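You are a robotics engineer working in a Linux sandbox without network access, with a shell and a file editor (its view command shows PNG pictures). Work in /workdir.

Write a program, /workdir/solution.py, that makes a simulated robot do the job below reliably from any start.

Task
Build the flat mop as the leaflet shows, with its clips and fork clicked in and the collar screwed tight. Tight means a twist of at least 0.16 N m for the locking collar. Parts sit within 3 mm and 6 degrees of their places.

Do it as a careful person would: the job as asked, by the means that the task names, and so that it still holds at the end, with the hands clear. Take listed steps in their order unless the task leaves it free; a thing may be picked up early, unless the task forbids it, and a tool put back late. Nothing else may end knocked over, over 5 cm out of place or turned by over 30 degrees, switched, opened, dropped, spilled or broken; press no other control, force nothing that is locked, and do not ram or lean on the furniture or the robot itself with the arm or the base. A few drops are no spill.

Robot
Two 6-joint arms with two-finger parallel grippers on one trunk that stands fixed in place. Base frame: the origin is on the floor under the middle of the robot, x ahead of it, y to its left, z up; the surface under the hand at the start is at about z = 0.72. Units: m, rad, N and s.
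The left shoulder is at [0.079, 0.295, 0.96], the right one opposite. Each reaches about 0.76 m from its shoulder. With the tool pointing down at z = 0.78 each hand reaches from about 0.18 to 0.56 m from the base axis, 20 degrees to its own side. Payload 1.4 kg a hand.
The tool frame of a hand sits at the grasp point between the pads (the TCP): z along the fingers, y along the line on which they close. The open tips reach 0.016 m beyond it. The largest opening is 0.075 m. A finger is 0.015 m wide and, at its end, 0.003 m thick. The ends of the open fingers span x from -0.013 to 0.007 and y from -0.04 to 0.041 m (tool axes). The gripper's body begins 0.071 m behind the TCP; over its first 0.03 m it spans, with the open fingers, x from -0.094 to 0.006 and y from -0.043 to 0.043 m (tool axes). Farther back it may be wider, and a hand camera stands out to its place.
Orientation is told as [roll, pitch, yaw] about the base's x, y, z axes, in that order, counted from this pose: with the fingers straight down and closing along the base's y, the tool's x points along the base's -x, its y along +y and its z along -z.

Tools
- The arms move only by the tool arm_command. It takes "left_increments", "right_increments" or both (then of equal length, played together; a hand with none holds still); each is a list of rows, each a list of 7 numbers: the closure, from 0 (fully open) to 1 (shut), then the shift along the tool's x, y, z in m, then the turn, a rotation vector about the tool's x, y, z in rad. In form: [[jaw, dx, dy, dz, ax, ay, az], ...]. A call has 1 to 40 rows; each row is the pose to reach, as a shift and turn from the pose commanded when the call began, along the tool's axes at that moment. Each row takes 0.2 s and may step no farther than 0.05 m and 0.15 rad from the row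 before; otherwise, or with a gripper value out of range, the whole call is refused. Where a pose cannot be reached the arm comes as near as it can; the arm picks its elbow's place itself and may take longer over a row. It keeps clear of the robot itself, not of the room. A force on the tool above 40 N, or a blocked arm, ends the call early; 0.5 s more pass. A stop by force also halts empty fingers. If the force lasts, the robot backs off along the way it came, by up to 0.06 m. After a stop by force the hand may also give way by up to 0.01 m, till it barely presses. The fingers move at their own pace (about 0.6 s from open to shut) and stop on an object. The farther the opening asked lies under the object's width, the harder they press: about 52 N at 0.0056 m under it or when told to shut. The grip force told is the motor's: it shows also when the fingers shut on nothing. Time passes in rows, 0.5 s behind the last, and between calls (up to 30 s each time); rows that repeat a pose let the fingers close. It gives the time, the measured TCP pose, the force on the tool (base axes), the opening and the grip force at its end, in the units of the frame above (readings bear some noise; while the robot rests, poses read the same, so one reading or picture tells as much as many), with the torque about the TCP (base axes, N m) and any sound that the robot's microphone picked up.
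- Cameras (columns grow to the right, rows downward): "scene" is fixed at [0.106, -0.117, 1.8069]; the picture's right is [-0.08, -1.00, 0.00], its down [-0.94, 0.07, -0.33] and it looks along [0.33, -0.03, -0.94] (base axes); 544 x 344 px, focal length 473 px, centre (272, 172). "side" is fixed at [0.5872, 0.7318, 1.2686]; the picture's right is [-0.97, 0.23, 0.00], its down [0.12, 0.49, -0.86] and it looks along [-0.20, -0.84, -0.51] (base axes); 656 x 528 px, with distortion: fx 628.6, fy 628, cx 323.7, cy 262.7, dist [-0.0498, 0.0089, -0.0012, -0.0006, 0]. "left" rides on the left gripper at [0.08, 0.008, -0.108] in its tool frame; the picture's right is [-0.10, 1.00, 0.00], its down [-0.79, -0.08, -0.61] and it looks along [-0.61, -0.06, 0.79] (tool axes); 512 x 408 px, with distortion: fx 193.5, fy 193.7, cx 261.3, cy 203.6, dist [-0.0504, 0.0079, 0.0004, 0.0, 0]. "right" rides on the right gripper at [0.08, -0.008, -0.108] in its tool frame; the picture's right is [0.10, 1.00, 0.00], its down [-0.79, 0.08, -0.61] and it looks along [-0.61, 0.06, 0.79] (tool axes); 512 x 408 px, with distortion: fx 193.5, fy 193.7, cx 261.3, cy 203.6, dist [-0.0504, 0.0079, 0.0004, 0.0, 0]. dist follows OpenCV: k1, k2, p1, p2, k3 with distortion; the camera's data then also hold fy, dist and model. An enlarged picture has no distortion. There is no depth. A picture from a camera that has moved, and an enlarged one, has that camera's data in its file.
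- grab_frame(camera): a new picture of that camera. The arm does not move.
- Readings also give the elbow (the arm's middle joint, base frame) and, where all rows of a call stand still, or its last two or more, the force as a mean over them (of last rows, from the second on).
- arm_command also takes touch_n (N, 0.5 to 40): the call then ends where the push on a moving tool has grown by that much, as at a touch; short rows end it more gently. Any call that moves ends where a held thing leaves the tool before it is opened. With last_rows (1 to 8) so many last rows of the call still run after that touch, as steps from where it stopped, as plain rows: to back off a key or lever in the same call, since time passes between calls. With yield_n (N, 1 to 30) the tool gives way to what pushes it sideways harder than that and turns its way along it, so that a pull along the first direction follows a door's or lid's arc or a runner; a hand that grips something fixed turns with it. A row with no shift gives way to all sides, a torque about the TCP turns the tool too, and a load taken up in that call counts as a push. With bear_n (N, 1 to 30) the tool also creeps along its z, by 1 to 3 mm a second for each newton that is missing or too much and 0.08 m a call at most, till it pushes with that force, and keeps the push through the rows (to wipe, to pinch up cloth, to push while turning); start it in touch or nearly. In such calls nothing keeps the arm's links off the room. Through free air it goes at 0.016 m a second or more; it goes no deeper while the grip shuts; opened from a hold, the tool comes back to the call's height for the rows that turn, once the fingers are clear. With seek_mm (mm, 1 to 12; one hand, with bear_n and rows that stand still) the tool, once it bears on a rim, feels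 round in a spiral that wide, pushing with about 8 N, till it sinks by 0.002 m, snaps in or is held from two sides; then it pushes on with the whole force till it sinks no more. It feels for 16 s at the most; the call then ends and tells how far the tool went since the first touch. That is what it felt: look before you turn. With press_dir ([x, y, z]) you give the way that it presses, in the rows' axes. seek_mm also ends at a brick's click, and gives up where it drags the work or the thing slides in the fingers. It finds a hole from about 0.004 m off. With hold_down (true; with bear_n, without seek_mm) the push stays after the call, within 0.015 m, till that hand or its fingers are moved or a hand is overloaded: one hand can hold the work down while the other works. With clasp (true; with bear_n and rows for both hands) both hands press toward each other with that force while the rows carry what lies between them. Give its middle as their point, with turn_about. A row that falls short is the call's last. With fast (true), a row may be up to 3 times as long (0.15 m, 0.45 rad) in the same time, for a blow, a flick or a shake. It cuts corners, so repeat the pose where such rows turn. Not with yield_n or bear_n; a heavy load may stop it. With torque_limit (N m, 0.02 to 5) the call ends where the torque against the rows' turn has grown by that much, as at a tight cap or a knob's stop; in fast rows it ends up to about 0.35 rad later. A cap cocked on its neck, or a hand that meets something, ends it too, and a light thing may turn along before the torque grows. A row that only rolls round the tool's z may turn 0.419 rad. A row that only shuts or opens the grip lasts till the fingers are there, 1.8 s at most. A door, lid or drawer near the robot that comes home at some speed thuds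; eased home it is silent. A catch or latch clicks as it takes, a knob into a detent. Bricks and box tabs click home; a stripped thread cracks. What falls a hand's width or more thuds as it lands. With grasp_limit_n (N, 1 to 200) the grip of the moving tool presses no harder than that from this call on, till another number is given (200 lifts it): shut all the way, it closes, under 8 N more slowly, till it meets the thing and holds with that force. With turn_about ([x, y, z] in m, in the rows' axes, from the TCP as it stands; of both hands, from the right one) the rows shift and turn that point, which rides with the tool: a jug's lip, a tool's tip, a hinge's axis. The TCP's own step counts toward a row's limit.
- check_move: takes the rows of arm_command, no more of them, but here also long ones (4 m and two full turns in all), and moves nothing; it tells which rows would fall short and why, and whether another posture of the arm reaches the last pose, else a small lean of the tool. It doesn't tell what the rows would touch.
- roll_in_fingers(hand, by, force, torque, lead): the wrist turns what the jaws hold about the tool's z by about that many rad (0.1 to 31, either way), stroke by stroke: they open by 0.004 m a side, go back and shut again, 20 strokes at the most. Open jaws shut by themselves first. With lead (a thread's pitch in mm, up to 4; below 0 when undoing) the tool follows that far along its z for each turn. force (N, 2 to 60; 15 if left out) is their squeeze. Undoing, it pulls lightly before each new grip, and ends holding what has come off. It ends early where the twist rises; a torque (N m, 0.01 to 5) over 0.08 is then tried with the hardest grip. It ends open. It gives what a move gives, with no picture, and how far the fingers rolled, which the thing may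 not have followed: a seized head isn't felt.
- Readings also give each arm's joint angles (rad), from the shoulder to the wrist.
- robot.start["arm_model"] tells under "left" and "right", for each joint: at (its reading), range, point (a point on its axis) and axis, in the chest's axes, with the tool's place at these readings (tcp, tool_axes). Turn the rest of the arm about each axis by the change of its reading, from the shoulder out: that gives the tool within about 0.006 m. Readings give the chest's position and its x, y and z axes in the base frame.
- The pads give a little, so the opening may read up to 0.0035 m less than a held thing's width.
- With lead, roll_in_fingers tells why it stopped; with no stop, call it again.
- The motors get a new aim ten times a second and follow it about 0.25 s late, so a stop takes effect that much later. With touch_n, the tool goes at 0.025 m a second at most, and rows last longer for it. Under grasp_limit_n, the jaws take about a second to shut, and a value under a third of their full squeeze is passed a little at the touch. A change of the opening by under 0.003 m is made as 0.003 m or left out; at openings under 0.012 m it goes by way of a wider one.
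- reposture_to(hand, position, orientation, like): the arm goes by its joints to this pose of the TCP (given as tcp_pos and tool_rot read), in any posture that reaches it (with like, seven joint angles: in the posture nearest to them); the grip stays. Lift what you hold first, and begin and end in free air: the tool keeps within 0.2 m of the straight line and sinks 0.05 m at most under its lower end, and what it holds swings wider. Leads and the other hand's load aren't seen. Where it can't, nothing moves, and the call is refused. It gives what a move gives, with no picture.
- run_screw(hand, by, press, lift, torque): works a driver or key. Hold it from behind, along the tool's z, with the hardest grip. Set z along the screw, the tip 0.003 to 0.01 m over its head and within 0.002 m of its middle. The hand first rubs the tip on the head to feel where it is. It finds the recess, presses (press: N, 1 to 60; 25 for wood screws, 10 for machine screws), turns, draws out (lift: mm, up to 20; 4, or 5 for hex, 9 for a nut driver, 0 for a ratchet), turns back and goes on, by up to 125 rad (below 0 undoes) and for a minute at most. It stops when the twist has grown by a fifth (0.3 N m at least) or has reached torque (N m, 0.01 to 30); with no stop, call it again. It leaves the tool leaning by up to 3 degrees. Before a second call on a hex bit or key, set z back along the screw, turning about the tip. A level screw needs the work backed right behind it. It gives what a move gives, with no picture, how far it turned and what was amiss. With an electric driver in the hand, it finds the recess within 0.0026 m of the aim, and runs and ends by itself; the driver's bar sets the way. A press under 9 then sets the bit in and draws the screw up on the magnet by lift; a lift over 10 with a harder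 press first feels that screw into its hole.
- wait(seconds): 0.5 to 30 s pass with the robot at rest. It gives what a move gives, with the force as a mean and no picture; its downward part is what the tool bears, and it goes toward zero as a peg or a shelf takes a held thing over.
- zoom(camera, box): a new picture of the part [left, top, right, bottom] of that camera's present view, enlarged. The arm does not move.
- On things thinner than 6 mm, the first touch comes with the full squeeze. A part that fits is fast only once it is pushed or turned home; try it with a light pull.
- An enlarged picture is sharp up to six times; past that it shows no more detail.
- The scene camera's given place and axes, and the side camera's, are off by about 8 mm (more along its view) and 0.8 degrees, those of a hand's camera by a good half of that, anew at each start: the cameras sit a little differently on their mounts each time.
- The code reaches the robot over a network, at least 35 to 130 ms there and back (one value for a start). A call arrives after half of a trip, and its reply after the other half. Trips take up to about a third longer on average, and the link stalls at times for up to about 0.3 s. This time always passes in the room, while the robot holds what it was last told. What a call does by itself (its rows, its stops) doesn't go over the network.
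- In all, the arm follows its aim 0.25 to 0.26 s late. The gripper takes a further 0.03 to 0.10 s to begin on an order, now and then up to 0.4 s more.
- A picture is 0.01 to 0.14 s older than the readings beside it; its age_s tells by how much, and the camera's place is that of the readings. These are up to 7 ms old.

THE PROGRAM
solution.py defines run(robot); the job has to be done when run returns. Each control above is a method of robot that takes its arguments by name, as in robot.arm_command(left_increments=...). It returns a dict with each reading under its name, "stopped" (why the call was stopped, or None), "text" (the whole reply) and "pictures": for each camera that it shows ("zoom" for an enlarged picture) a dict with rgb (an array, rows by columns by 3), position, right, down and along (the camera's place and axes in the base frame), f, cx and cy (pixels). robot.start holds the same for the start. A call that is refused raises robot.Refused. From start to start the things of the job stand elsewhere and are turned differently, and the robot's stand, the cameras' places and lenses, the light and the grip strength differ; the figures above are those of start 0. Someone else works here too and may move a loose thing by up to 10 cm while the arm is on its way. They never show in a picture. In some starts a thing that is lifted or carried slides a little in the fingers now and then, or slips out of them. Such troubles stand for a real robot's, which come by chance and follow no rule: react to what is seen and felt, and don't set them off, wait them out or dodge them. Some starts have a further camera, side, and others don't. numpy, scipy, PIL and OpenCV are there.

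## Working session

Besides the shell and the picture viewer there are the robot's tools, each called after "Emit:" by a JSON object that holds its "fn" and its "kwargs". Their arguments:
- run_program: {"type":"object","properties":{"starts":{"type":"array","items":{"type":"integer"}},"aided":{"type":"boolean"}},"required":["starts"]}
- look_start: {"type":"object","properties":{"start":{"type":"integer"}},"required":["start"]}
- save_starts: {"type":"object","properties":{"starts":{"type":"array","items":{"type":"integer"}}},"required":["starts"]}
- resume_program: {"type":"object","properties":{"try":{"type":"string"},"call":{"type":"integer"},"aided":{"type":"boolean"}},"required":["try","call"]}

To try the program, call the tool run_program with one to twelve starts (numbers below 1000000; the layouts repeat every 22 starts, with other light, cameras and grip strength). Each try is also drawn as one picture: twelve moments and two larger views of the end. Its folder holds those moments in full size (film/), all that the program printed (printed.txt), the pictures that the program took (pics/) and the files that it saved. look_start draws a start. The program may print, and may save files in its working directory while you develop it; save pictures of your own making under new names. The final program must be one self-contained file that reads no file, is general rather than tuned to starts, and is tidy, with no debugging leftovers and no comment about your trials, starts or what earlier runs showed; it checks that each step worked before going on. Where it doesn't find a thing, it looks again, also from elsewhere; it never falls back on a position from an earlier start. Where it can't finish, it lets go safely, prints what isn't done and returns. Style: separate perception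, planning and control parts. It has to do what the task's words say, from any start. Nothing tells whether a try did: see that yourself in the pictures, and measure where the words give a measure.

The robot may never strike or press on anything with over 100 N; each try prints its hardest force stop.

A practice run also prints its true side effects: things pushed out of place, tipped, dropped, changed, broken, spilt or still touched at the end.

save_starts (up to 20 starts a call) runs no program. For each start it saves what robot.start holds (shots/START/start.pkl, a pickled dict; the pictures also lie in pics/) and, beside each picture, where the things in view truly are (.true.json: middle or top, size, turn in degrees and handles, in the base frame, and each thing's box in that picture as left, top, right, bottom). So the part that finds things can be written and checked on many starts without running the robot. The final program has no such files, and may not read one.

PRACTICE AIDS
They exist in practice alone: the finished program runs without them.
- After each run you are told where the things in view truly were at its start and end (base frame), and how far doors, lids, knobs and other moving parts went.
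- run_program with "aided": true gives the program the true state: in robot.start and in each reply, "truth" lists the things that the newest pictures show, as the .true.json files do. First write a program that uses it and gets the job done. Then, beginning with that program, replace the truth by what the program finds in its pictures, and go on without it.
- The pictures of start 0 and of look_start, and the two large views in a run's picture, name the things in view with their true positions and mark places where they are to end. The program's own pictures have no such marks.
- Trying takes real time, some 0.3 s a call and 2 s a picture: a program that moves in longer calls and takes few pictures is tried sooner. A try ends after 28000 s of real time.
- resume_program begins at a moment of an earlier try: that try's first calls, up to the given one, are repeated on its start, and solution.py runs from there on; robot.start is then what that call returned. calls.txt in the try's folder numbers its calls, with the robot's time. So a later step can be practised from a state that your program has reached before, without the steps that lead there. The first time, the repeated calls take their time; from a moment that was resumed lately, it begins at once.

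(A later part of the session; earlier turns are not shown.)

```bash
cd /workdir; cat src/d_perception.py src/e_search.py
```

```text
# =============================================================================
# Perception: fitting shapes to pictures
# =============================================================================

CLEAR_COLOURS = (TEAL, YELLOW, RED, WOOD)
OUTLINE_DOUBT = 0.07 * MM


def sample(image, uv):
    """The image's values at pixel places (..., 2)."""
    flat = uv.reshape(-1, 2).astype(np.float32)
    grid = np.resize(flat, (-(-max(len(flat), 1) // 1024), 1024, 2))
    values = cv2.remap(image, grid, None, cv2.INTER_LINEAR, borderMode=cv2.BORDER_REPLICATE)
    return values.reshape((-1,) + image.shape[2:])[:len(flat)].reshape(uv.shape[:-1] + image.shape[2:])


def thinned(count, most):
    return np.unique(np.linspace(0, count - 1, min(count, most)).astype(int))


def chroma(rgb):
    """Logarithms of red and of blue against green."""
    logs = np.log(rgb + 2.0)
    return logs[..., 0] - logs[..., 1], logs[..., 2] - logs[..., 1]


class View:
    """An undistorted picture with its camera's pose, the table's chroma in it and the solids that block it."""

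    def __init__(self, rgb, camera, f, centre, table_chroma, blockers=()):
        self.image = cv2.GaussianBlur(rgb.astype(np.float32), (0, 0), 0.8)
        self.camera, self.f, self.centre = camera, f, np.asarray(centre, float)
        self.table_chroma, self.blockers = table_chroma, list(blockers)

    @property
    def eye(self):
        return self.camera[:3, 3]

    def project(self, points):
        local = (points - self.eye) @ self.camera[:3, :3]
        return self.centre + self.f * local[..., :2] / np.maximum(local[..., 2:], 1e-3)

    def shows(self, uv, border=3):
        return ((uv > border) & (uv < np.array(self.image.shape[1::-1]) - 1 - border)).all(axis=-1)

    def scale(self, point):
        """Pixels for each metre at that point."""
        return self.f / max((point - self.eye) @ self.camera[:3, 2], 0.02)

    @cached_property
    def tints(self):
        """Red and blue against the table's, and the brightness against the picture's, as logarithms."""
        smooth = cv2.GaussianBlur(self.image, (0, 0), 0.9)
        red, blue = chroma(smooth)
        light = np.log(smooth.mean(axis=2) + 2)
        return red - self.table_chroma[0], blue - self.table_chroma[1], light - np.percentile(light[::8, ::8], 70)

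    @cached_property
    def likeness(self):
        """For each colour, how much each pixel looks like it, from 0 to 1."""
        red, blue, light = self.tints
        teal, scarlet = ramp(-red, 0.25, 0.5), ramp(red, 0.42, 0.65) * ramp(blue, -0.45, -0.25)
        yellow = ramp(-blue - red, 0.3, 0.55) * (1 - scarlet) * ramp(-blue, 0.2, 0.45)
        plain = (1 - teal) * (1 - ramp(red, 0.15, 0.35))
        maps = {TEAL: teal, YELLOW: yellow, RED: scarlet,
                DARK: plain * ramp(blue - red, 0.05, 0.2) * ramp(-light, 0.25, 0.6),
                GREY: plain * ramp(blue - red, 0.0, 0.13) * ramp(light, -1.1, -0.6),
                WOOD: ramp(red - blue, 0.22, 0.4) * ramp(red, 0.08, 0.17) * (1 - scarlet) * (1 - yellow),
                METAL: plain * ramp(blue - red, -0.2, -0.05), CLOTH: plain}
        return [maps[colour].astype(np.float32) for colour in COLOURS]

    def like(self, colours, uv):
        """The likeness at pixel places (n, ..., 2) to each one's own colour (n)."""
        result = np.zeros(uv.shape[:-1], np.float32)
        for colour in np.unique(colours):
            result[colours == colour] = sample(self.likeness[colour], uv[colours == colour])
        return result

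    @cached_property
    def edge_field(self):
        """Thin edges as vectors of their doubled angle, longer where they are clearer."""
        dx, dy = (cv2.Sobel(self.image, cv2.CV_32F, *order, scale=1 / 4) for order in ((1, 0), (0, 1)))
        doubled = np.dstack([(dx * dx - dy * dy).sum(axis=2), 2 * (dx * dy).sum(axis=2)])
        power = np.linalg.norm(doubled, axis=2) + 1e-6
        strength = np.sqrt(power) / (self.image.mean(axis=2) + 25)
        ridge = strength > 0.85 * cv2.dilate(strength, np.ones((3, 3)))
        return doubled * (ridge * ramp(strength, 0.04, 0.16) / power)[..., None]


@dataclass
class Edges:
    """The edge samples of a shape that one view shows, in the shape's frame and in the picture."""
    points: np.ndarray
    uv: np.ndarray
    across: np.ndarray
    colour: np.ndarray
    outline: np.ndarray
    weight: np.ndarray
    outside: np.ndarray


def visible_edges(shape, T, view, blockers=(), most=400):
    eye = apply(inv(T), view.eye)
    ray = unit(eye - shape.edges[:, :3])
    a, b = (shape.edges[:, 6:9] * ray).sum(axis=1), (shape.edges[:, 9:12] * ray).sum(axis=1)
    flat = (shape.edges[:, 6:9] * shape.edges[:, 9:12]).sum(axis=1)
    contour, opening = a * b < 0, flat > 0.9999
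    crease = (np.minimum(a, b) > 0.17) & (opening | (flat < 0.85))
    keep = np.flatnonzero((contour | crease) & (np.abs((shape.edges[:, 3:6] * ray).sum(axis=1)) < 0.96))
    keep = keep[view.shows(view.project(apply(T, shape.edges[keep, :3])))]
    keep = keep[thinned(len(keep), most)]
    core, tangent, left, right, rest = np.split(shape.edges[keep], [3, 6, 9, 12], axis=1)
    a, b, contour, opening, flat = a[keep, None], b[keep, None], contour[keep], opening[keep], flat[keep, None]
    normal = unit(np.where(contour[:, None], left * np.abs(b) + right * np.abs(a), left + right))
    points, colour = core + rest[:, :1] * normal, rest[:, 1].astype(int)
    sharp = core + rest[:, :1] * (left + right) / (1 + np.maximum(flat, 0))
    world = apply(T, points)
    seen = ~hidden(shape.solids, eye, sharp + 0.1 * MM * normal, -0.03 * MM)
    seen &= ~hidden([*view.blockers, *blockers], view.eye, world + unit(view.eye - world) * 2.5 * MM, 1 * MM)
    seen &= (colour != DARK) | ~hidden(view.blockers, view.eye, 3 * world - 2 * view.eye, 1 * MM)
    outside = points + 2 * MM * normal
    outline = contour.copy()
    for solid, its_colour in zip(shape.solids, shape.colours):
        outline &= (colour != its_colour) | ~solid.crossed(eye, 3 * (points + 1 * MM * normal) - 2 * eye)
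    uv = view.project(world)
    along = unit(view.project(apply(T, points + 0.1 * MM * tangent)) - uv)
    across = np.c_[-along[:, 1], along[:, 0]]
    across *= np.where(((view.project(apply(T, outside)) - uv) * across).sum(axis=1) < 0, -1, 1)[:, None]
    weight = np.where(outline | opening, 1.0, 0.35)
    return Edges(*(column[seen] for column in (points, uv, across, colour, outline, weight, outside)))


def visible_skin(shape, T, view, blockers=(), most=120):
    """Points of the skin that the view shows, in the shape's frame, and their colours."""
    eye = apply(inv(T), view.eye)
    facing = (unit(eye - shape.skin[:, :3]) * shape.skin[:, 3:6]).sum(axis=1)
    skin = shape.skin[facing > 0.15 + 0.7 * (np.arange(len(facing)) * 0.618 % 1)]
    skin = skin[view.shows(view.project(apply(T, skin[:, :3])))]
    skin = skin[thinned(len(skin), most)]
    seen = ~hidden(shape.solids, eye, skin[:, :3] + 0.2 * MM * skin[:, 3:6])
    seen &= ~hidden([*view.blockers, *blockers], view.eye, apply(T, skin[:, :3]), 0.5 * MM)
    return skin[seen, :3], skin[seen, 6].astype(int)


def trace(view, edges, reach):
    """For each sample, the likeliest picture edge within reach pixels across it: its place and clearness."""
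    reach = int(np.clip(np.ceil(reach), 2, 40))
    steps = np.arange(-reach - 3, reach + 4)
    lines = edges.uv[:, None] + steps[:, None] * edges.across[:, None]
    along = np.c_[edges.across[:, 1], -edges.across[:, 0]][:, None]
    profile = sum(sample(view.image, lines + side * along) for side in (-2.6, -1.3, 0, 1.3, 2.6)) / 5
    slope = np.linalg.norm(profile[:, 2:] - profile[:, :-2], axis=2)[:, 1:-1]
    before, here, after = slope[:, :-2], slope[:, 1:-1], slope[:, 2:]
    contrast = here / (profile[:, 3:-3].mean(axis=2) + 25)
    like = view.like(edges.colour, lines)
    inner, outer = like[:, :-6], like[:, 6:]
    doubt = np.where(np.isin(edges.colour, CLEAR_COLOURS), 0.08, 0.45)[:, None]
    fitting = doubt + (1 - doubt) * inner * np.where(edges.outline[:, None], 1 - 0.9 * outer, outer)
    merit = ((here >= before) & (here > after)) * contrast / (contrast + 0.15) * fitting
    best = (merit * np.exp(-(steps[3:-3] / reach) ** 2)).argmax(axis=1)
    before, here, after, contrast, fitting, merit = (
        column[np.arange(len(best)), best] for column in (before, here, after, contrast, fitting, merit))
    offset = steps[3:-3][best] + np.clip((before - after) / (2 * np.minimum(before - 2 * here + after, -1e-6)), -0.5, 0.5)
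    clearness = (merit > 0) * ramp(contrast, 0.03, 0.11) * ramp(fitting, 0, 0.45)
    return edges.uv + offset[:, None] * edges.across, clearness


def belief(shifts, turns, axes=np.eye(3)):
    """The information on a pose that is known within these spreads along and about the given axes."""
    both = np.kron(np.eye(2), axes)
    return both @ np.diag(1 / np.r_[np.broadcast_to(shifts, 3), np.broadcast_to(turns, 3)] ** 2) @ both.T


@dataclass
class Fit:
    """A shape's pose from pictures; the pictures' own information on it and how well they bear it out."""
    pose: np.ndarray
    information: np.ndarray
    support: float
    colour: float
    count: int

    @property
    def score(self):
        return self.support * (0.4 + 0.6 * self.colour) * min(1.0, self.count / 25)


def fit_edges(shape, T, views, prior, reach=3 * MM, blockers=(), expected=None):
    """Moves the shape from T onto the views' edges; the prior holds it near the expected pose."""
    expected = T if expected is None else expected
    middle = shape.corners.mean(axis=0)
    reaches = [reach, reach]
    while reaches[-1] > 0.9 * MM:
        reaches.append(reaches[-1] * 0.6)
    for reach in reaches + reaches[-1:]:
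        found = []
        for view in views:
            edges = visible_edges(shape, T, view, blockers)
            if len(edges.points):
                scale = view.scale(apply(T, middle))
                found.append((view, edges, scale, *trace(view, edges, reach * scale)))
        for _ in range(3):
            information, pull, agreed, total, count = np.zeros((6, 6)), np.zeros(6), 0.0, 1e-9, 0
            for view, edges, scale, targets, clearness in found:
                world = apply(T, edges.points)
                local = (world - view.eye) @ view.camera[:3, :3]
                miss = ((targets - view.project(world)) * edges.across).sum(axis=1)
                slope = np.c_[edges.across, -(edges.across * local[:, :2]).sum(axis=1) / local[:, 2]]
                slope = slope * view.f / local[:, 2:] @ view.camera[:3, :3].T
                jacobian = np.c_[slope, np.cross(world - T[:3, 3], slope)]
                swelling = edges.outline * scale
                spread = np.hypot(0.35, 0.25 * reach * scale)
                weight = edges.weight * clearness / (1 + (miss / (2 * spread)) ** 2) ** 2 / (3 * spread**2)
                coupling = jacobian.T @ (weight * swelling)
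                firmness = weight @ swelling**2 + 1 / OUTLINE_DOUBT**2
                information += jacobian.T @ (jacobian * weight[:, None]) - np.outer(coupling, coupling) / firmness
                pull += jacobian.T @ (weight * miss) - coupling * (weight @ (swelling * miss)) / firmness
                agreed += edges.weight @ (clearness * (np.abs(miss) < np.hypot(0.9, 0.5 * MM * scale)))
                total, count = total + edges.weight.sum(), count + len(miss)
            T = nudge(T, np.linalg.solve(information + prior, pull + prior @ gap(T, expected)))
    likes = [np.zeros(1)]
    for view in views:
        points, colours = visible_skin(shape, T, view, blockers)
        likes.append(view.like(colours, view.project(apply(T, points))))
    return Fit(T, information, agreed / total, float(np.concatenate(likes).mean()), count)


def match(shape, poses, offsets, view, grain, blockers=(), keep=3):
    """The few poses, each shifted by one of the offsets, that look most like the view, for a grid of that grain."""
    blur = max(0.55 * grain * view.scale(apply(poses[0], shape.corners.mean(axis=0))), 0.7)
    edge_field = cv2.GaussianBlur(view.edge_field, (0, 0), blur) * max(1.0, 1.3 * blur)
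    ranked = []
    for T in poses:
        edges = visible_edges(shape, T, view, blockers, most=140)
        skin, colours = visible_skin(shape, T, view, blockers, most=50)
        if len(edges.points) < 12 or not len(skin) or not edges.outline.any():
            continue
        doubled = np.c_[edges.across[:, 0] ** 2 - edges.across[:, 1] ** 2, 2 * edges.across.prod(axis=1)]
        beside = (edges.points + (edges.outside - edges.points) * grain / (2 * MM))[edges.outline][::2]
        on_edges, inside, outside = (view.project(apply(T, points)[:, None] + offsets)
                                     for points in (edges.points, skin, beside))
        lines = np.minimum((sample(edge_field, on_edges) * doubled[:, None]).sum(axis=2), 1)
        merit = (edges.weight @ (lines * view.shows(on_edges, 0)) / edges.weight.sum()
                 + (view.like(colours, inside) * view.shows(inside, 0)).mean(axis=0)
                 - 0.7 * view.like(edges.colour[edges.outline][::2], outside).mean(axis=0))
        ranked += [(merit[k], shift(offsets[k]) @ T) for k in np.argsort(-merit)[:6]]
    best = []
    for _, T in sorted(ranked, key=lambda item: -item[0]):
        steps = [gap(T, other) for other in best]
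        if all(np.linalg.norm(step[:3]) > 2.5 * grain or np.linalg.norm(step[3:]) > 0.4 for step in steps):
            best.append(T)
            if len(best) == keep:
                break
    return best


def disc(radius, grain, u=X, v=Y):
    """Offsets on a grid in the plane of u and v."""
    steps = np.arange(-int(radius / grain), int(radius / grain) + 1) * grain
    a, b = (column.ravel() for column in np.meshgrid(steps, steps))
    return (np.outer(a, u) + np.outer(b, v))[np.hypot(a, b) <= radius]


def rest_poses(kind, place, rests=None):
    """Ways in which a part may lie with its middle over a place, turned in small steps."""
    poses = []
    for rest in kind.rests[:rests]:
        period = kind.period if abs(rest[2, 2]) > 0.99 else 2 * np.pi
        poses += [shift((*place[:2], 0)) @ turn(Z * a) @ rest for a in np.arange(0, max(period, 0.01), 12 * DEG)]
    return poses


def find_near(kind, poses, view, radius, doubt=1.0, blockers=()):
    """The best fit of a part on the table within the radius of these poses; doubt widens the camera's errors."""
    grain = max(kind.radius / 12, 2 * MM)
    prior = belief((0.02, 0.02, 1.5 * MM * doubt), (0.4 * DEG * doubt, 0.4 * DEG * doubt, 0.3))
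    starts = match(kind.shape, poses, disc(radius, grain), view, grain, blockers)
    fits = [fit_edges(kind.shape, T, [view], prior, 1.6 * grain, blockers) for T in starts]
    return max(fits, key=lambda fit: fit.score, default=Fit(poses[0], np.zeros((6, 6)), 0.0, 0.0, 0))
# =============================================================================
# Perception: searching the table
# =============================================================================

SURE, GOOD, LIKELY, FAINT = 0.65, 0.45, 0.4, 0.25
CELL = 3 * MM
GRID = np.stack(np.meshgrid(np.arange(0.17, 0.88, CELL), np.arange(-0.9, 0.6, CELL), indexing="ij"), axis=-1)
BLOBS = {LEAFLET: (0.04, 0.035), STAND: (0.035, 0.025), CLIP: (0.014, 0.01),
         FORK: (0.018, 0.015), SOCKET: (0.04, 0.013), PIN: (0.008, 0.008), TUBE: (0.011, 0.009),
         COLLAR: (0.015, 0.014)}


@dataclass(eq=False)
class Thing:
    """A thing with its pose, how well the pictures bore that out, and the shift that frees it of where it is."""
    kind: Kind
    pose: np.ndarray
    score: float = 1.0
    out: np.ndarray = field(default_factory=lambda: 0.03 * Z)

    @property
    def middle(self):
        return apply(self.pose, self.kind.middle)

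    @property
    def hull(self):
        return self.kind.hull.moved(self.pose)

    @property
    def solids(self):
        return [solid.moved(self.pose) for solid in self.kind.shape.solids]


def from_above(view, image, height):
    """An image of the view laid out on the table's grid at a height, and the cells that the view shows."""
    points = np.dstack([GRID, np.full(GRID.shape[:2], TABLE_Z + height)])
    uv = view.project(points)
    shown = view.shows(uv) & ((points - view.eye) @ view.camera[:3, 2] > 0.03)
    return sample(image, uv) * shown, shown


def blobs(kind, view, known, most):
    """Places where the view shows a patch of the part's colour and about its size, each after its clearness."""
    found, blockers = [], view.blockers + [solid for thing in known for solid in thing.solids]
    height, size = BLOBS[kind]
    for floor in (0, STAND_HEIGHT):
        like, shown = from_above(view, view.likeness[kind.colour], floor + height)
        inner, outer, seen = (cv2.GaussianBlur(image, (0, 0), share * size / CELL)
                              for image, share in ((like, 0.5), (like, 1.6), (shown.astype(np.float32), 1.6)))
        response = (inner - outer / np.maximum(seen, 0.3)) * shown
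        peaks = (response > 0.12) & (response == cv2.dilate(response, np.ones((2 * int(1.5 * size / CELL) + 1,) * 2)))
        places = np.c_[GRID[peaks], np.full(peaks.sum(), TABLE_Z + floor + height)]
        free = ~hidden(blockers, view.eye, places, 6 * MM) & (np.abs(floor_at(known, places) - floor) < STAND_HEIGHT / 2)
        found += zip(response[peaks][free], places[free])
    return sorted(found, key=lambda blob: -blob[0])[:most]


def teal_patches(view):
    """The middles of the largest patches of the plate's colour."""
    like = cv2.GaussianBlur(from_above(view, view.likeness[TEAL], PLATE_TOP)[0], (0, 0), 2)
    outlines = cv2.findContours((like > 0.4).astype(np.uint8), cv2.RETR_EXTERNAL, cv2.CHAIN_APPROX_SIMPLE)[0]
    middles = [cv2.minAreaRect(outline)[0] for outline in sorted(outlines, key=cv2.contourArea, reverse=True)[:3]]
    return [np.r_[GRID[int(row), int(column)], TABLE_Z + PLATE_TOP] for column, row in middles]


def floor_at(things, places):
    """The height over the table of what a part lies on at places (..., 3)."""
    floor = np.zeros(np.shape(places)[:-1])
    for hull in (thing.hull for thing in things if thing.kind in (PLATE, STAND)):
        over = hull.distance(places * (1, 1, 0) + (hull.high[2] - MM) * Z) < 0
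        floor = np.maximum(floor, over * (hull.high[2] - TABLE_Z))
    return floor


def grounded(kind, T, view, floor):
    """The pose moved along the line of sight till the thing lies on a floor that far over the table."""
    ray = apply(T, kind.middle) - view.eye
    drop = TABLE_Z + floor - apply(T, kind.hull.corners)[:, 2].min()
    return shift(ray * drop / min(ray[2], -0.3 * np.linalg.norm(ray))) @ T


def search(kind, views, known, most, rests=1, doubt=3.0, found=(), mistaken=()):
    """The things of a kind that the views show apart from the known ones, with those found before; clearest first.

    A find counts less where one has proved mistaken before.
    """
    found, blockers = list(found), [solid for thing in known for solid in thing.solids]
    places = [(*blob, view) for view in views for blob in blobs(kind, view, known, most + 2)]
    for _, place, view in sorted(places, key=lambda item: -item[0])[:3 * most + 6]:
        sure = [thing for thing in found if thing.score > SURE]
        if len(sure) >= most:
            break
        if any(np.linalg.norm((thing.middle - place)[:2]) < 0.035 for thing in sure):
            continue
        radius = 0.01 + 0.45 * BLOBS[kind][1] + kind.radius / 4
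        floor = floor_at(known, place)
        poses = [shift(floor * Z) @ T for T in rest_poses(kind, place, rests)]
        fit = find_near(kind, poses, view, radius, doubt, blockers)
        new = Thing(kind, grounded(kind, fit.pose, view, floor), fit.score * standing_out(kind, fit.pose, view))
        new.score *= 0.6 ** sum(old.kind is kind and np.linalg.norm(old.middle - new.middle) < 0.02 for old in mistaken)
        same = [thing for thing in found if np.linalg.norm((thing.middle - new.middle)[:2]) < max(0.027, kind.radius)]
        if all(new.score > thing.score for thing in same):
            found = [thing for thing in found if thing not in same] + [new]
    return sorted(found, key=lambda thing: -thing.score)


def find_leaflet(views, plate):
    """The leaflet, which leans behind the parts and faces the robot; or None."""
    found = []
    for view in views:
        for _, place in blobs(LEAFLET, view, [], 7):
            if np.linalg.norm(place - plate[:3, 3]) > 0.15:
                fit = find_near(LEAFLET, [T for T in rest_poses(LEAFLET, place) if T[0, 0] > 0.8], view, 0.09, 10)
                found.append(Thing(LEAFLET, grounded(LEAFLET, fit.pose, view, 0), fit.score))
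    return max((thing for thing in found if thing.score > LIKELY), key=lambda thing: thing.score, default=None)


def find_tube(views, stand, known, may_lie):
    """The tube: in its stand, unless it may have been dropped and is seen lying."""
    lying = search(TUBE, views, known, 1) if may_lie else []
    upright = Thing(TUBE, stand.pose @ shift(STAND_FLOOR * Z), SURE, (STAND_HEIGHT + 0.01) * Z)
    return [max(lying + [upright], key=lambda thing: thing.score)]


def standing_out(kind, T, view):
    """How much of the shape's outline has another colour beside it."""
    edges = visible_edges(kind.shape, T, view)
    ours = edges.outline & (edges.colour == kind.colour)
    if not ours.any():
        return 0.0
    beside = edges.points + 2 * (edges.outside - edges.points)
    return 1 - 0.6 * view.like(edges.colour[ours], view.project(apply(T, beside[ours]))).mean()


def bare_table(views):
    """The cells in which some view shows nothing but the table."""
    bare = np.zeros(GRID.shape[:2], bool)
    for view in views:
        red, blue, light = view.tints
        plain = (np.abs(blue - red) < 0.11) & (np.abs(red) < 0.07) & (light > -1.2)
        bare |= from_above(view, plain.astype(np.float32), 0)[0] > 0.5
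    return cv2.medianBlur(bare.astype(np.uint8), 5) > 0


def right_edge(bare):
    """The y at which the table ends on the right, where a wall may stand."""
    share = bare[(GRID[:, 0, 0] > 0.25) & (GRID[:, 0, 0] < 0.58)].mean(axis=0)
    solid = np.convolve(share > 0.45, np.ones(15), "full")[14:] == 15
    return GRID[0, solid.argmax(), 1]


def hole_shown(T, view, blockers):
    """From -1 to 1, how surely the socket in this pose has its cross hole where the view should show it."""
    eye = apply(inv(T), view.eye)
    centre = np.array([np.sign(eye[0]) * 11.8 * MM, 0, SOCKET_HOLE])
    spots = [apply(T, centre + ring(r, 0, 12) @ ALONG_X.T) for r in mm(1.3, 5.5)]
    if hidden([*view.blockers, *blockers], view.eye, spots[0], 1 * MM).any() or not view.shows(view.project(spots[1])).all():
        return 0.0
    inside, around = (np.median(sample(view.tints[2], view.project(points))) for points in spots)
    return (2 * ramp(around - inside, 0.08, 0.55) - 1) * ramp(abs(unit(eye - centre)[0]), 0.3, 0.7)
```

```bash
cd /workdir; cat src/e_calibration.py src/e_vision.py
```

```text
# =============================================================================
# Perception: where the hands truly are
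# =============================================================================

def fit_fingertips(view, width):
    """Where the open fingers are in a view whose camera is given in the tool's frame."""
    shape, (right, down, along) = fingertips_shape(width), view.camera[:3, :3].T
    offsets = np.vstack([disc(15 * MM, 1.5 * MM, right, down) + depth * along for depth in mm(*range(-18, 19, 3))])
    fits = [fit_edges(shape, T, [view], belief(6 * MM, 0.4 * DEG), 2.5 * MM, expected=np.eye(4))
            for T in match(shape, [np.eye(4)], offsets, view, 2 * MM)]
    return max(fits, key=lambda fit: fit.support)


class Calibration:
    """A Kalman filter on the arms' errors, fed with the plate as seen from the hands.

    For each arm it holds six joint offsets, the shift and lean of its base and the error of its flange;
    the last three entries are the plate's x, y and heading.
    """
    ARM_SPREAD = np.r_[0.009, 0.009, 0.009, 0.04, 0.025, 0.045, mm(6, 3, 3), 0.008, 0.008, mm(1.5, 1, 1.5), [0.005] * 3]
    SIGHT_SPREAD = np.r_[[0.9 * MM] * 3, [0.0035] * 3]

    def __init__(self):
        self.state = np.zeros(2 * len(self.ARM_SPREAD) + 3)
        self.spread = np.diag(np.r_[self.ARM_SPREAD, self.ARM_SPREAD, 1, 1, 1] ** 2)

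    def errors(self, hand, state=None):
        return (self.state if state is None else state)[:-3].reshape(2, -1)[HANDS.index(hand)]

    def ends(self, hand, state=None):
        """The errors of an arm's base and of its flange, as poses."""
        errors = self.errors(hand, state)
        return shift(errors[6:9]) @ turn(np.r_[errors[9:11], 0], ARM_BASE[hand]), nudge(np.eye(4), errors[11:])

    def tool(self, hand, reading, state=None):
        """The tool's true pose at a reading."""
        base, flange = self.ends(hand, state)
        return base @ forward(hand, inverse(hand, reading)[0] + self.errors(hand, state)[:6]) @ flange

    def posture(self, hand, tools):
        """The joint readings at which the tool truly has these poses (..., 4, 4), and the spare reach."""
        base, flange = self.ends(hand)
        q, spare = inverse(hand, inv(base) @ tools @ inv(flange))
        return q - self.errors(hand)[:6], spare

    def plate(self, state=None):
        x, y, yaw = (self.state if state is None else state)[-3:]
        return pose(rot(Z * yaw), (x, y, TABLE_Z + PLATE_TOP))

    def loosen_plate(self, spread, T=None):
        """Lets the plate have moved by about that far, to the pose T if one is given."""
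        self.spread[-3:, -3:] += np.diag([spread, spread, spread / 0.1]) ** 2
        if T is not None:
            self.state[-3:] = T[0, 3], T[1, 3], heading(T[:3, 0])

    def update(self, hand, reading, fit):
        """Takes in a fit of the plate that was made with the present state."""
        in_tool = inv(self.tool(hand, reading)) @ fit.pose
        noise = np.linalg.inv(fit.information + belief(0.05, 0.3)) * 4 + np.diag(self.SIGHT_SPREAD**2)

        def miss(state):
            return gap(self.plate(state), self.tool(hand, reading, state) @ in_tool)

        state = self.state
        for _ in range(2):
            now = miss(state)
            slope = np.array([miss(state + 1e-5 * e) - now for e in np.eye(len(state))]).T / 1e-5
            gain = self.spread @ slope.T @ np.linalg.inv(slope @ self.spread @ slope.T + noise)
            state = self.state - gain @ (now + slope @ (self.state - state))
        self.state, self.spread = state, self.spread - gain @ slope @ self.spread
# =============================================================================
# Perception: the cameras and what is known of the table
# =============================================================================

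def camera_pose(picture):
    axes = np.c_[picture["right"], picture["down"], picture["along"]]
    return pose(Rotation.from_matrix(axes).as_matrix(), picture["position"])


def around(point, radius):
    return point + radius * np.vstack([np.eye(3), -np.eye(3)])


def table_patch(xs, ys):
    return np.array(list(itertools.product(xs, ys, (TABLE_Z, TABLE_Z + 0.05))))


class Cameras:
    """Takes enlarged pictures of chosen places and gives each one its camera's true pose."""

    def __init__(self, link, arms):
        self.link, self.arms = link, arms
        self.lenses = {name: link.readings["pictures"][name] for name in ("scene", *HANDS)}
        self.mounts = {name: camera_pose(lens) for name, lens in self.lenses.items()}
        for hand, arm in arms.items():
            self.mounts[hand] = inv(arm.reading) @ self.mounts[hand]
        self.chromas = {name: (0.0, 0.0) for name in self.lenses}

    def pose(self, name):
        return self.arms[name].tool @ self.mounts[name] if name in HANDS else self.mounts[name]

    def frame(self, name, points):
        """The part of the camera's plain picture that holds these points."""
        lens = self.lenses[name]
        size = np.array(lens["rgb"].shape[1::-1])
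        if points is None:
            return [0, 0, *map(int, size)]
        local = apply(inv(self.pose(name)), points)
        rays = np.clip(local[:, :2] / np.maximum(local[:, 2:], 0.01), -1.6, 1.6)
        k1, k2 = lens.get("dist", (0, 0))[:2]
        squares = (rays**2).sum(axis=1, keepdims=True)
        uv = np.clip((lens["cx"], lens["cy"]) + lens["f"] * rays * (1 + k1 * squares + k2 * squares**2), 0, size)
        half = size / 2 * np.clip((np.ptp(uv, axis=0) / size).max(), 1 / 6, 1)
        middle = np.clip((uv.min(axis=0) + uv.max(axis=0)) / 2, half, size - half)
        return [int(v) for v in np.r_[middle - half, middle + half]]

    def look(self, name, points=None):
        reply = self.link.call("zoom", camera=name, box=self.frame(name, points))
        picture, blockers = reply["pictures"]["zoom"], []
        for hand, arm in self.arms.items():
            if hand == name or name not in HANDS:
                solids = finger_solids(arm.width) + (HAND_BODY[:1] if hand == name else HAND_BODY)
                blockers += [solid.moved(arm.tool) for solid in solids]
        return View(picture["rgb"], self.pose(name), picture["f"], (picture["cx"] - 0.5, picture["cy"] - 0.5),
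                    self.chromas[name], blockers)

    def balance(self, name):
        """Learns the table's colour in this camera's pictures; gives its whole view."""
        view = self.look(name)
        uv = view.project(disc(0.2, 0.01) + (0.45, -0.1, TABLE_Z))
        self.chromas[name] = view.table_chroma = np.median(chroma(sample(view.image, uv[view.shows(uv)])), axis=1)
        return view

    def fit_mount(self, hand):
        """Corrects a hand camera's place by the open fingers that it shows; tells whether they were clear."""
        arm = self.arms[hand]
        view = self.look(hand, apply(arm.tool, mm((20, 57, 10), (-20, -57, 10))))
        view.camera, view.blockers = self.mounts[hand], []
        fit = fit_fingertips(view, arm.width)
        if fit.support > 0.8:
            self.mounts[hand] = inv(fit.pose) @ self.mounts[hand]
        return fit.support > 0.8

    def align(self, name, seen, true):
        """Corrects the scene camera's place by a thing on the table whose true pose has become known."""
        if name not in HANDS:
            correction = nudge(shift(seen[:3, 3]), gap(seen, true) * (1, 1, 1, 0, 0, 1)) @ shift(-seen[:3, 3])
            self.mounts[name] = correction @ self.mounts[name]

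    def tiles(self, name):
        """Views that together cover the table."""
        return [self.look(name, table_patch(xs, (y - 0.23, y + 0.23)))
                for y in (-0.45, -0.08, 0.29) for xs in ((0.2, 0.52), (0.46, 0.8))]


class World:
    """Where the plate, the parts and the things around them are."""

    def __init__(self, calibration):
        self.calibration = calibration
        self.built, self.loose = [], []
        self.stand = self.leaflet = self.bare = None
        self.wall = -0.55

    @property
    def plate(self):
        return self.calibration.plate()

    def built_things(self):
        return [Thing(PLATE, self.plate)] + [Thing(kind, self.plate @ seat) for kind, seat in self.built]

    def fixtures(self):
        return self.built_things() + [thing for thing in (self.stand, self.leaflet) if thing]

    def assembly(self):
        """The shape of the plate with the parts on it; those that may lie loosely only block the view."""
        return sum(((kind.shape if kind in (CLIP, FORK, SOCKET) else kind.shape.faceless(3 * MM)).moved(seat)
                    for kind, seat in self.built), PLATE.shape)

    def free_seats(self, step):
        return [seat for seat in step.seats if not any(seat is taken for _, taken in self.built)]

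    def obstacles(self, without=None):
        solids = [box((-1, -2, 0), (2, self.wall + 0.01, 2)), box((-1, 0.58, 0), (2, 2, 1.05))]
        solids += [solid for thing in self.built_things() for solid in thing.solids]
        solids += [thing.hull.grown(5 * MM) for thing in self.loose if thing is not without]
        return solids + [thing.hull.grown(margin) for thing, margin in ((self.stand, 2 * MM), (self.leaflet, 0.015)) if thing]

    def blockers(self, without=None):
        return [solid for thing in self.fixtures() + self.loose if thing is not without for solid in thing.solids]


@dataclass
class Load:
    """A part in a hand, with its poses: where it lay, and in the tool's frame as last seen and as gripped or slid to."""
    hand: str
    kind: Kind
    width: float
    lay: np.ndarray
    pose: np.ndarray
    gripped: np.ndarray
    troubles: int = 0

    @property
    def cloud(self):
        return apply(self.pose, self.kind.cloud)

    @property
    def grasp(self):
        return Grasp(inv(self.pose), self.width)


def find_plate(cameras, world, name):
    """The pose of the plate, with what is built on it, wherever a camera sees it."""
    assembly, fits = copy(PLATE), []
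    assembly.shape = world.assembly()
    for place in [world.plate[:3, 3]] * bool(world.built) + teal_patches(cameras.balance(name)):
        poses = [PLATE.twin_near(T, world.plate) for T in rest_poses(PLATE, place)]
        fits.append(find_near(assembly, poses, cameras.look(name, around(place, 0.19)), 0.06, 10))
        if fits[-1].score > SURE:
            break
    best = max(fits, key=lambda fit: fit.score, default=None)
    if best is None or best.score < LIKELY:
        raise Trouble("the plate is not in sight")
    return best.pose


def fit_plate(cameras, world, hand, radius=0.0, close_ups=(), load=None):
    """Fits the plate in a hand's view; with a radius, it is first searched for that far around its last place."""
    arm, T = cameras.arms[hand], world.plate
    views = [cameras.look(hand, np.vstack([around(corner, 0.01 + radius) for corner in world.built_things()[0].hull.corners])),
             *close_ups]
    things = world.loose + [world.stand] + [load and Thing(load.kind, arm.tool @ load.pose)]
    blockers = [solid for thing in things if thing for solid in thing.solids]
    shape, starts = world.assembly(), [T]
    if radius:
        turned, grain = [T @ turn(Z * a * radius) for a in (-4, -2, 0, 2, 4)], max(3 * MM, radius / 6)
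        starts += match(shape, turned, disc(radius, grain), views[0], grain, blockers, keep=2)
    if radius > 0.02:
        starts.append(find_near(PLATE, turned[1:4], views[0], radius, 10, blockers).pose)
    fit = max((fit_edges(shape, T, views, belief(0.01, 0.05), 4 * MM, blockers) for T in starts), key=lambda fit: fit.score)
    if fit.score < 0.45:
        raise Trouble("the plate is not where it was")
    return fit


def sight_plate(cameras, world, hand, *hints):
    """Fits the plate in a hand's view, which corrects both its place and the arm's errors; gives its pose.

    What this view tells little about is taken from the earlier ones.
    """
    arm, fit = cameras.arms[hand], fit_plate(cameras, world, hand, *hints)
    in_tool = inv(arm.tool) @ fit.pose
    world.calibration.update(hand, arm.reading, fit)
    seen, known = arm.tool @ in_tool, belief(1.2 * MM, 0.3 * DEG)
    step = np.linalg.solve(fit.information / 4 + known, known @ gap(seen, world.plate))
    note("   fused", step[:3] * 1000, step[3:] / DEG, "of", gap(seen, world.plate)[:3] * 1000)
    return nudge(seen, step)


def sight_load(view, tool, load, blockers=()):
    """The load as a view shows it in the fingers, where it may have slid or, if nothing else fits, swung far."""
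    pads, held = tool @ shift(PADS), shift(-PADS) @ load.gripped
    shape = load.kind.shape.moved(held)
    prior = belief(mm(1.5, 0.5, 1.5), 0.5 * DEG, tool[:3, :3])
    fit = kept = fit_edges(shape, tool @ load.pose @ inv(held), [view], prior, 2.5 * MM, blockers, pads)
    prior = belief(mm(3, 0.5, 3), np.array([0.7, 2, 0.7]) * DEG, tool[:3, :3])
    for swings in ((0,), range(-42, 43, 6)):
        swung = [pads @ turn(Y * a * DEG) for a in swings]
        starts = match(shape, swung, disc(0.014, 2 * MM, tool[:3, 0], tool[:3, 2]), view, 2 * MM, blockers)
        slid = max((fit_edges(shape, T, [view], prior, 3 * MM, blockers) for T in starts),
                   key=lambda fit: fit.score, default=kept)
        note("   slid?", kept.score, slid.score, gap(pads, slid.pose)[:3] @ tool[:3, :3] * 1000, gap(pads, slid.pose)[3:] @ tool[:3, 1] / DEG)
        agreeing = slid.support * slid.count / (fit.support * fit.count + 1e-9)
        if slid.score > fit.score + 0.18 and agreeing > 1 or slid.score > fit.score and agreeing > 1.5:
            fit = slid
        if fit.score > 0.45 and fit.count > 25:
            break
    if fit.score < 0.25:
        raise Trouble(f"the {load.kind.name} is not seen in the fingers")
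    seen = inv(tool) @ fit.pose @ held
    return replace(load, pose=seen, gripped=load.gripped if fit is kept else seen)


def sight_thing(cameras, world, hand, thing, radius):
    """The pose of a loose thing within the radius of its last place, and the hand's view that shows it.

    The socket looks much the same after a quarter turn, and is taken to be turned as before.
    """
    kind, blockers = thing.kind, world.blockers(thing)
    view = cameras.look(hand, np.vstack([around(corner, radius + 0.005) for corner in thing.hull.corners]))
    lean = 2 * DEG if kind is TUBE else 0.6 * DEG
    prior = belief((0.02, 0.02, 2.5 * MM), (lean, lean, 0.3))
    turns = (0,) if not kind.period and thing.pose[2, 2] > 0.9 else (-10, 0, 10)
    poses = [turn(Z * a * DEG, thing.middle) @ thing.pose for a in turns]
    fits = [fit_edges(kind.shape, T, [view], prior, 3 * MM, blockers)
            for T in match(kind.shape, poses, disc(radius, 2 * MM), view, 2 * MM, blockers, keep=2)]
    if kind is not TUBE and all(fit.score < 0.7 for fit in fits):
        fits.append(find_near(kind, rest_poses(kind, thing.middle, 1), view, radius, 2, blockers))
    fit = max(fits, key=lambda fit: fit.score, default=None)
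    if fit is None or fit.score < LIKELY:
        raise Trouble(f"the {kind.name} is not where it was")
    if kind is SOCKET and abs(fit.pose[:3, 0] @ thing.pose[:3, 0]) < 0.7:
        fit = fit_edges(kind.shape, fit.pose @ QUARTER_TURN, [view], prior, 2 * MM, blockers)
    return fit.pose, view


def sight_tube(view, foot, blockers):
    """The pose of the tube, which leans by its play over the pose of its foot."""
    fits = []
    for T in match(TUBE.shape, [foot], disc(0.02, 1.5 * MM), view, 1.5 * MM, blockers):
        T = pose(align(Z, apply(T, TUBE_LENGTH * Z) - foot[:3, 3]) @ foot[:3, :3], foot[:3, 3])
        fits.append(fit_edges(TUBE.shape, T, [view], belief(1.5 * MM, 4 * DEG), 2 * MM, blockers, foot))
    fit = max(fits, key=lambda fit: fit.score, default=None)
    if fit is None or fit.score < LIKELY or angle(fit.pose[:3, 2], Z) > 5 * DEG:
        raise Trouble("the tube is not seen in the socket")
    return fit.pose


def sight_knob(view, place):
    """Where the end of the tube's knob is, near a place under the collar; or None."""
    shape, prior = knob_shape(), belief(mm(5, 5, 1), 0.2 * DEG)
    starts = match(shape, [shift(place)], disc(7 * MM, 1 * MM), view, 1 * MM)
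    fit = max((fit_edges(shape, T, [view], prior, 1.5 * MM) for T in starts), key=lambda fit: fit.support, default=None)
    return fit.pose[:3, 3] if fit and fit.support > 0.7 else None


def sight_seated(view, step, seat, blockers):
    """The fit of a part in its seat or anywhere on the last of its way there."""
    kind, way = step.kind, seat[:3, :3] @ step.way
    rolled = [seat @ turn(X * a * DEG) for a in (range(-40, 41, 10) if kind is PIN else [0])]
    starts = match(kind.shape, rolled, np.outer(np.arange(-min(step.depth, 0.04), 2 * MM, 1.5 * MM), way), view, 1.5 * MM, blockers)
    shifts, turns = ((3, 0.8, 0.8), (10, 2, 2)) if kind is PIN else ((2, 2, 2), (2, 2, 2))
    prior = belief(mm(*shifts), np.array(turns) * DEG, seat[:3, :3])
    fit = fit_edges(kind.shape, seat, [view], prior, 2.5 * MM, blockers)
    for T in starts:
        other = fit_edges(kind.shape, T, [view], prior, 2.5 * MM, blockers)
        fit = other if other.score > fit.score + 0.05 else fit
    return fit
```

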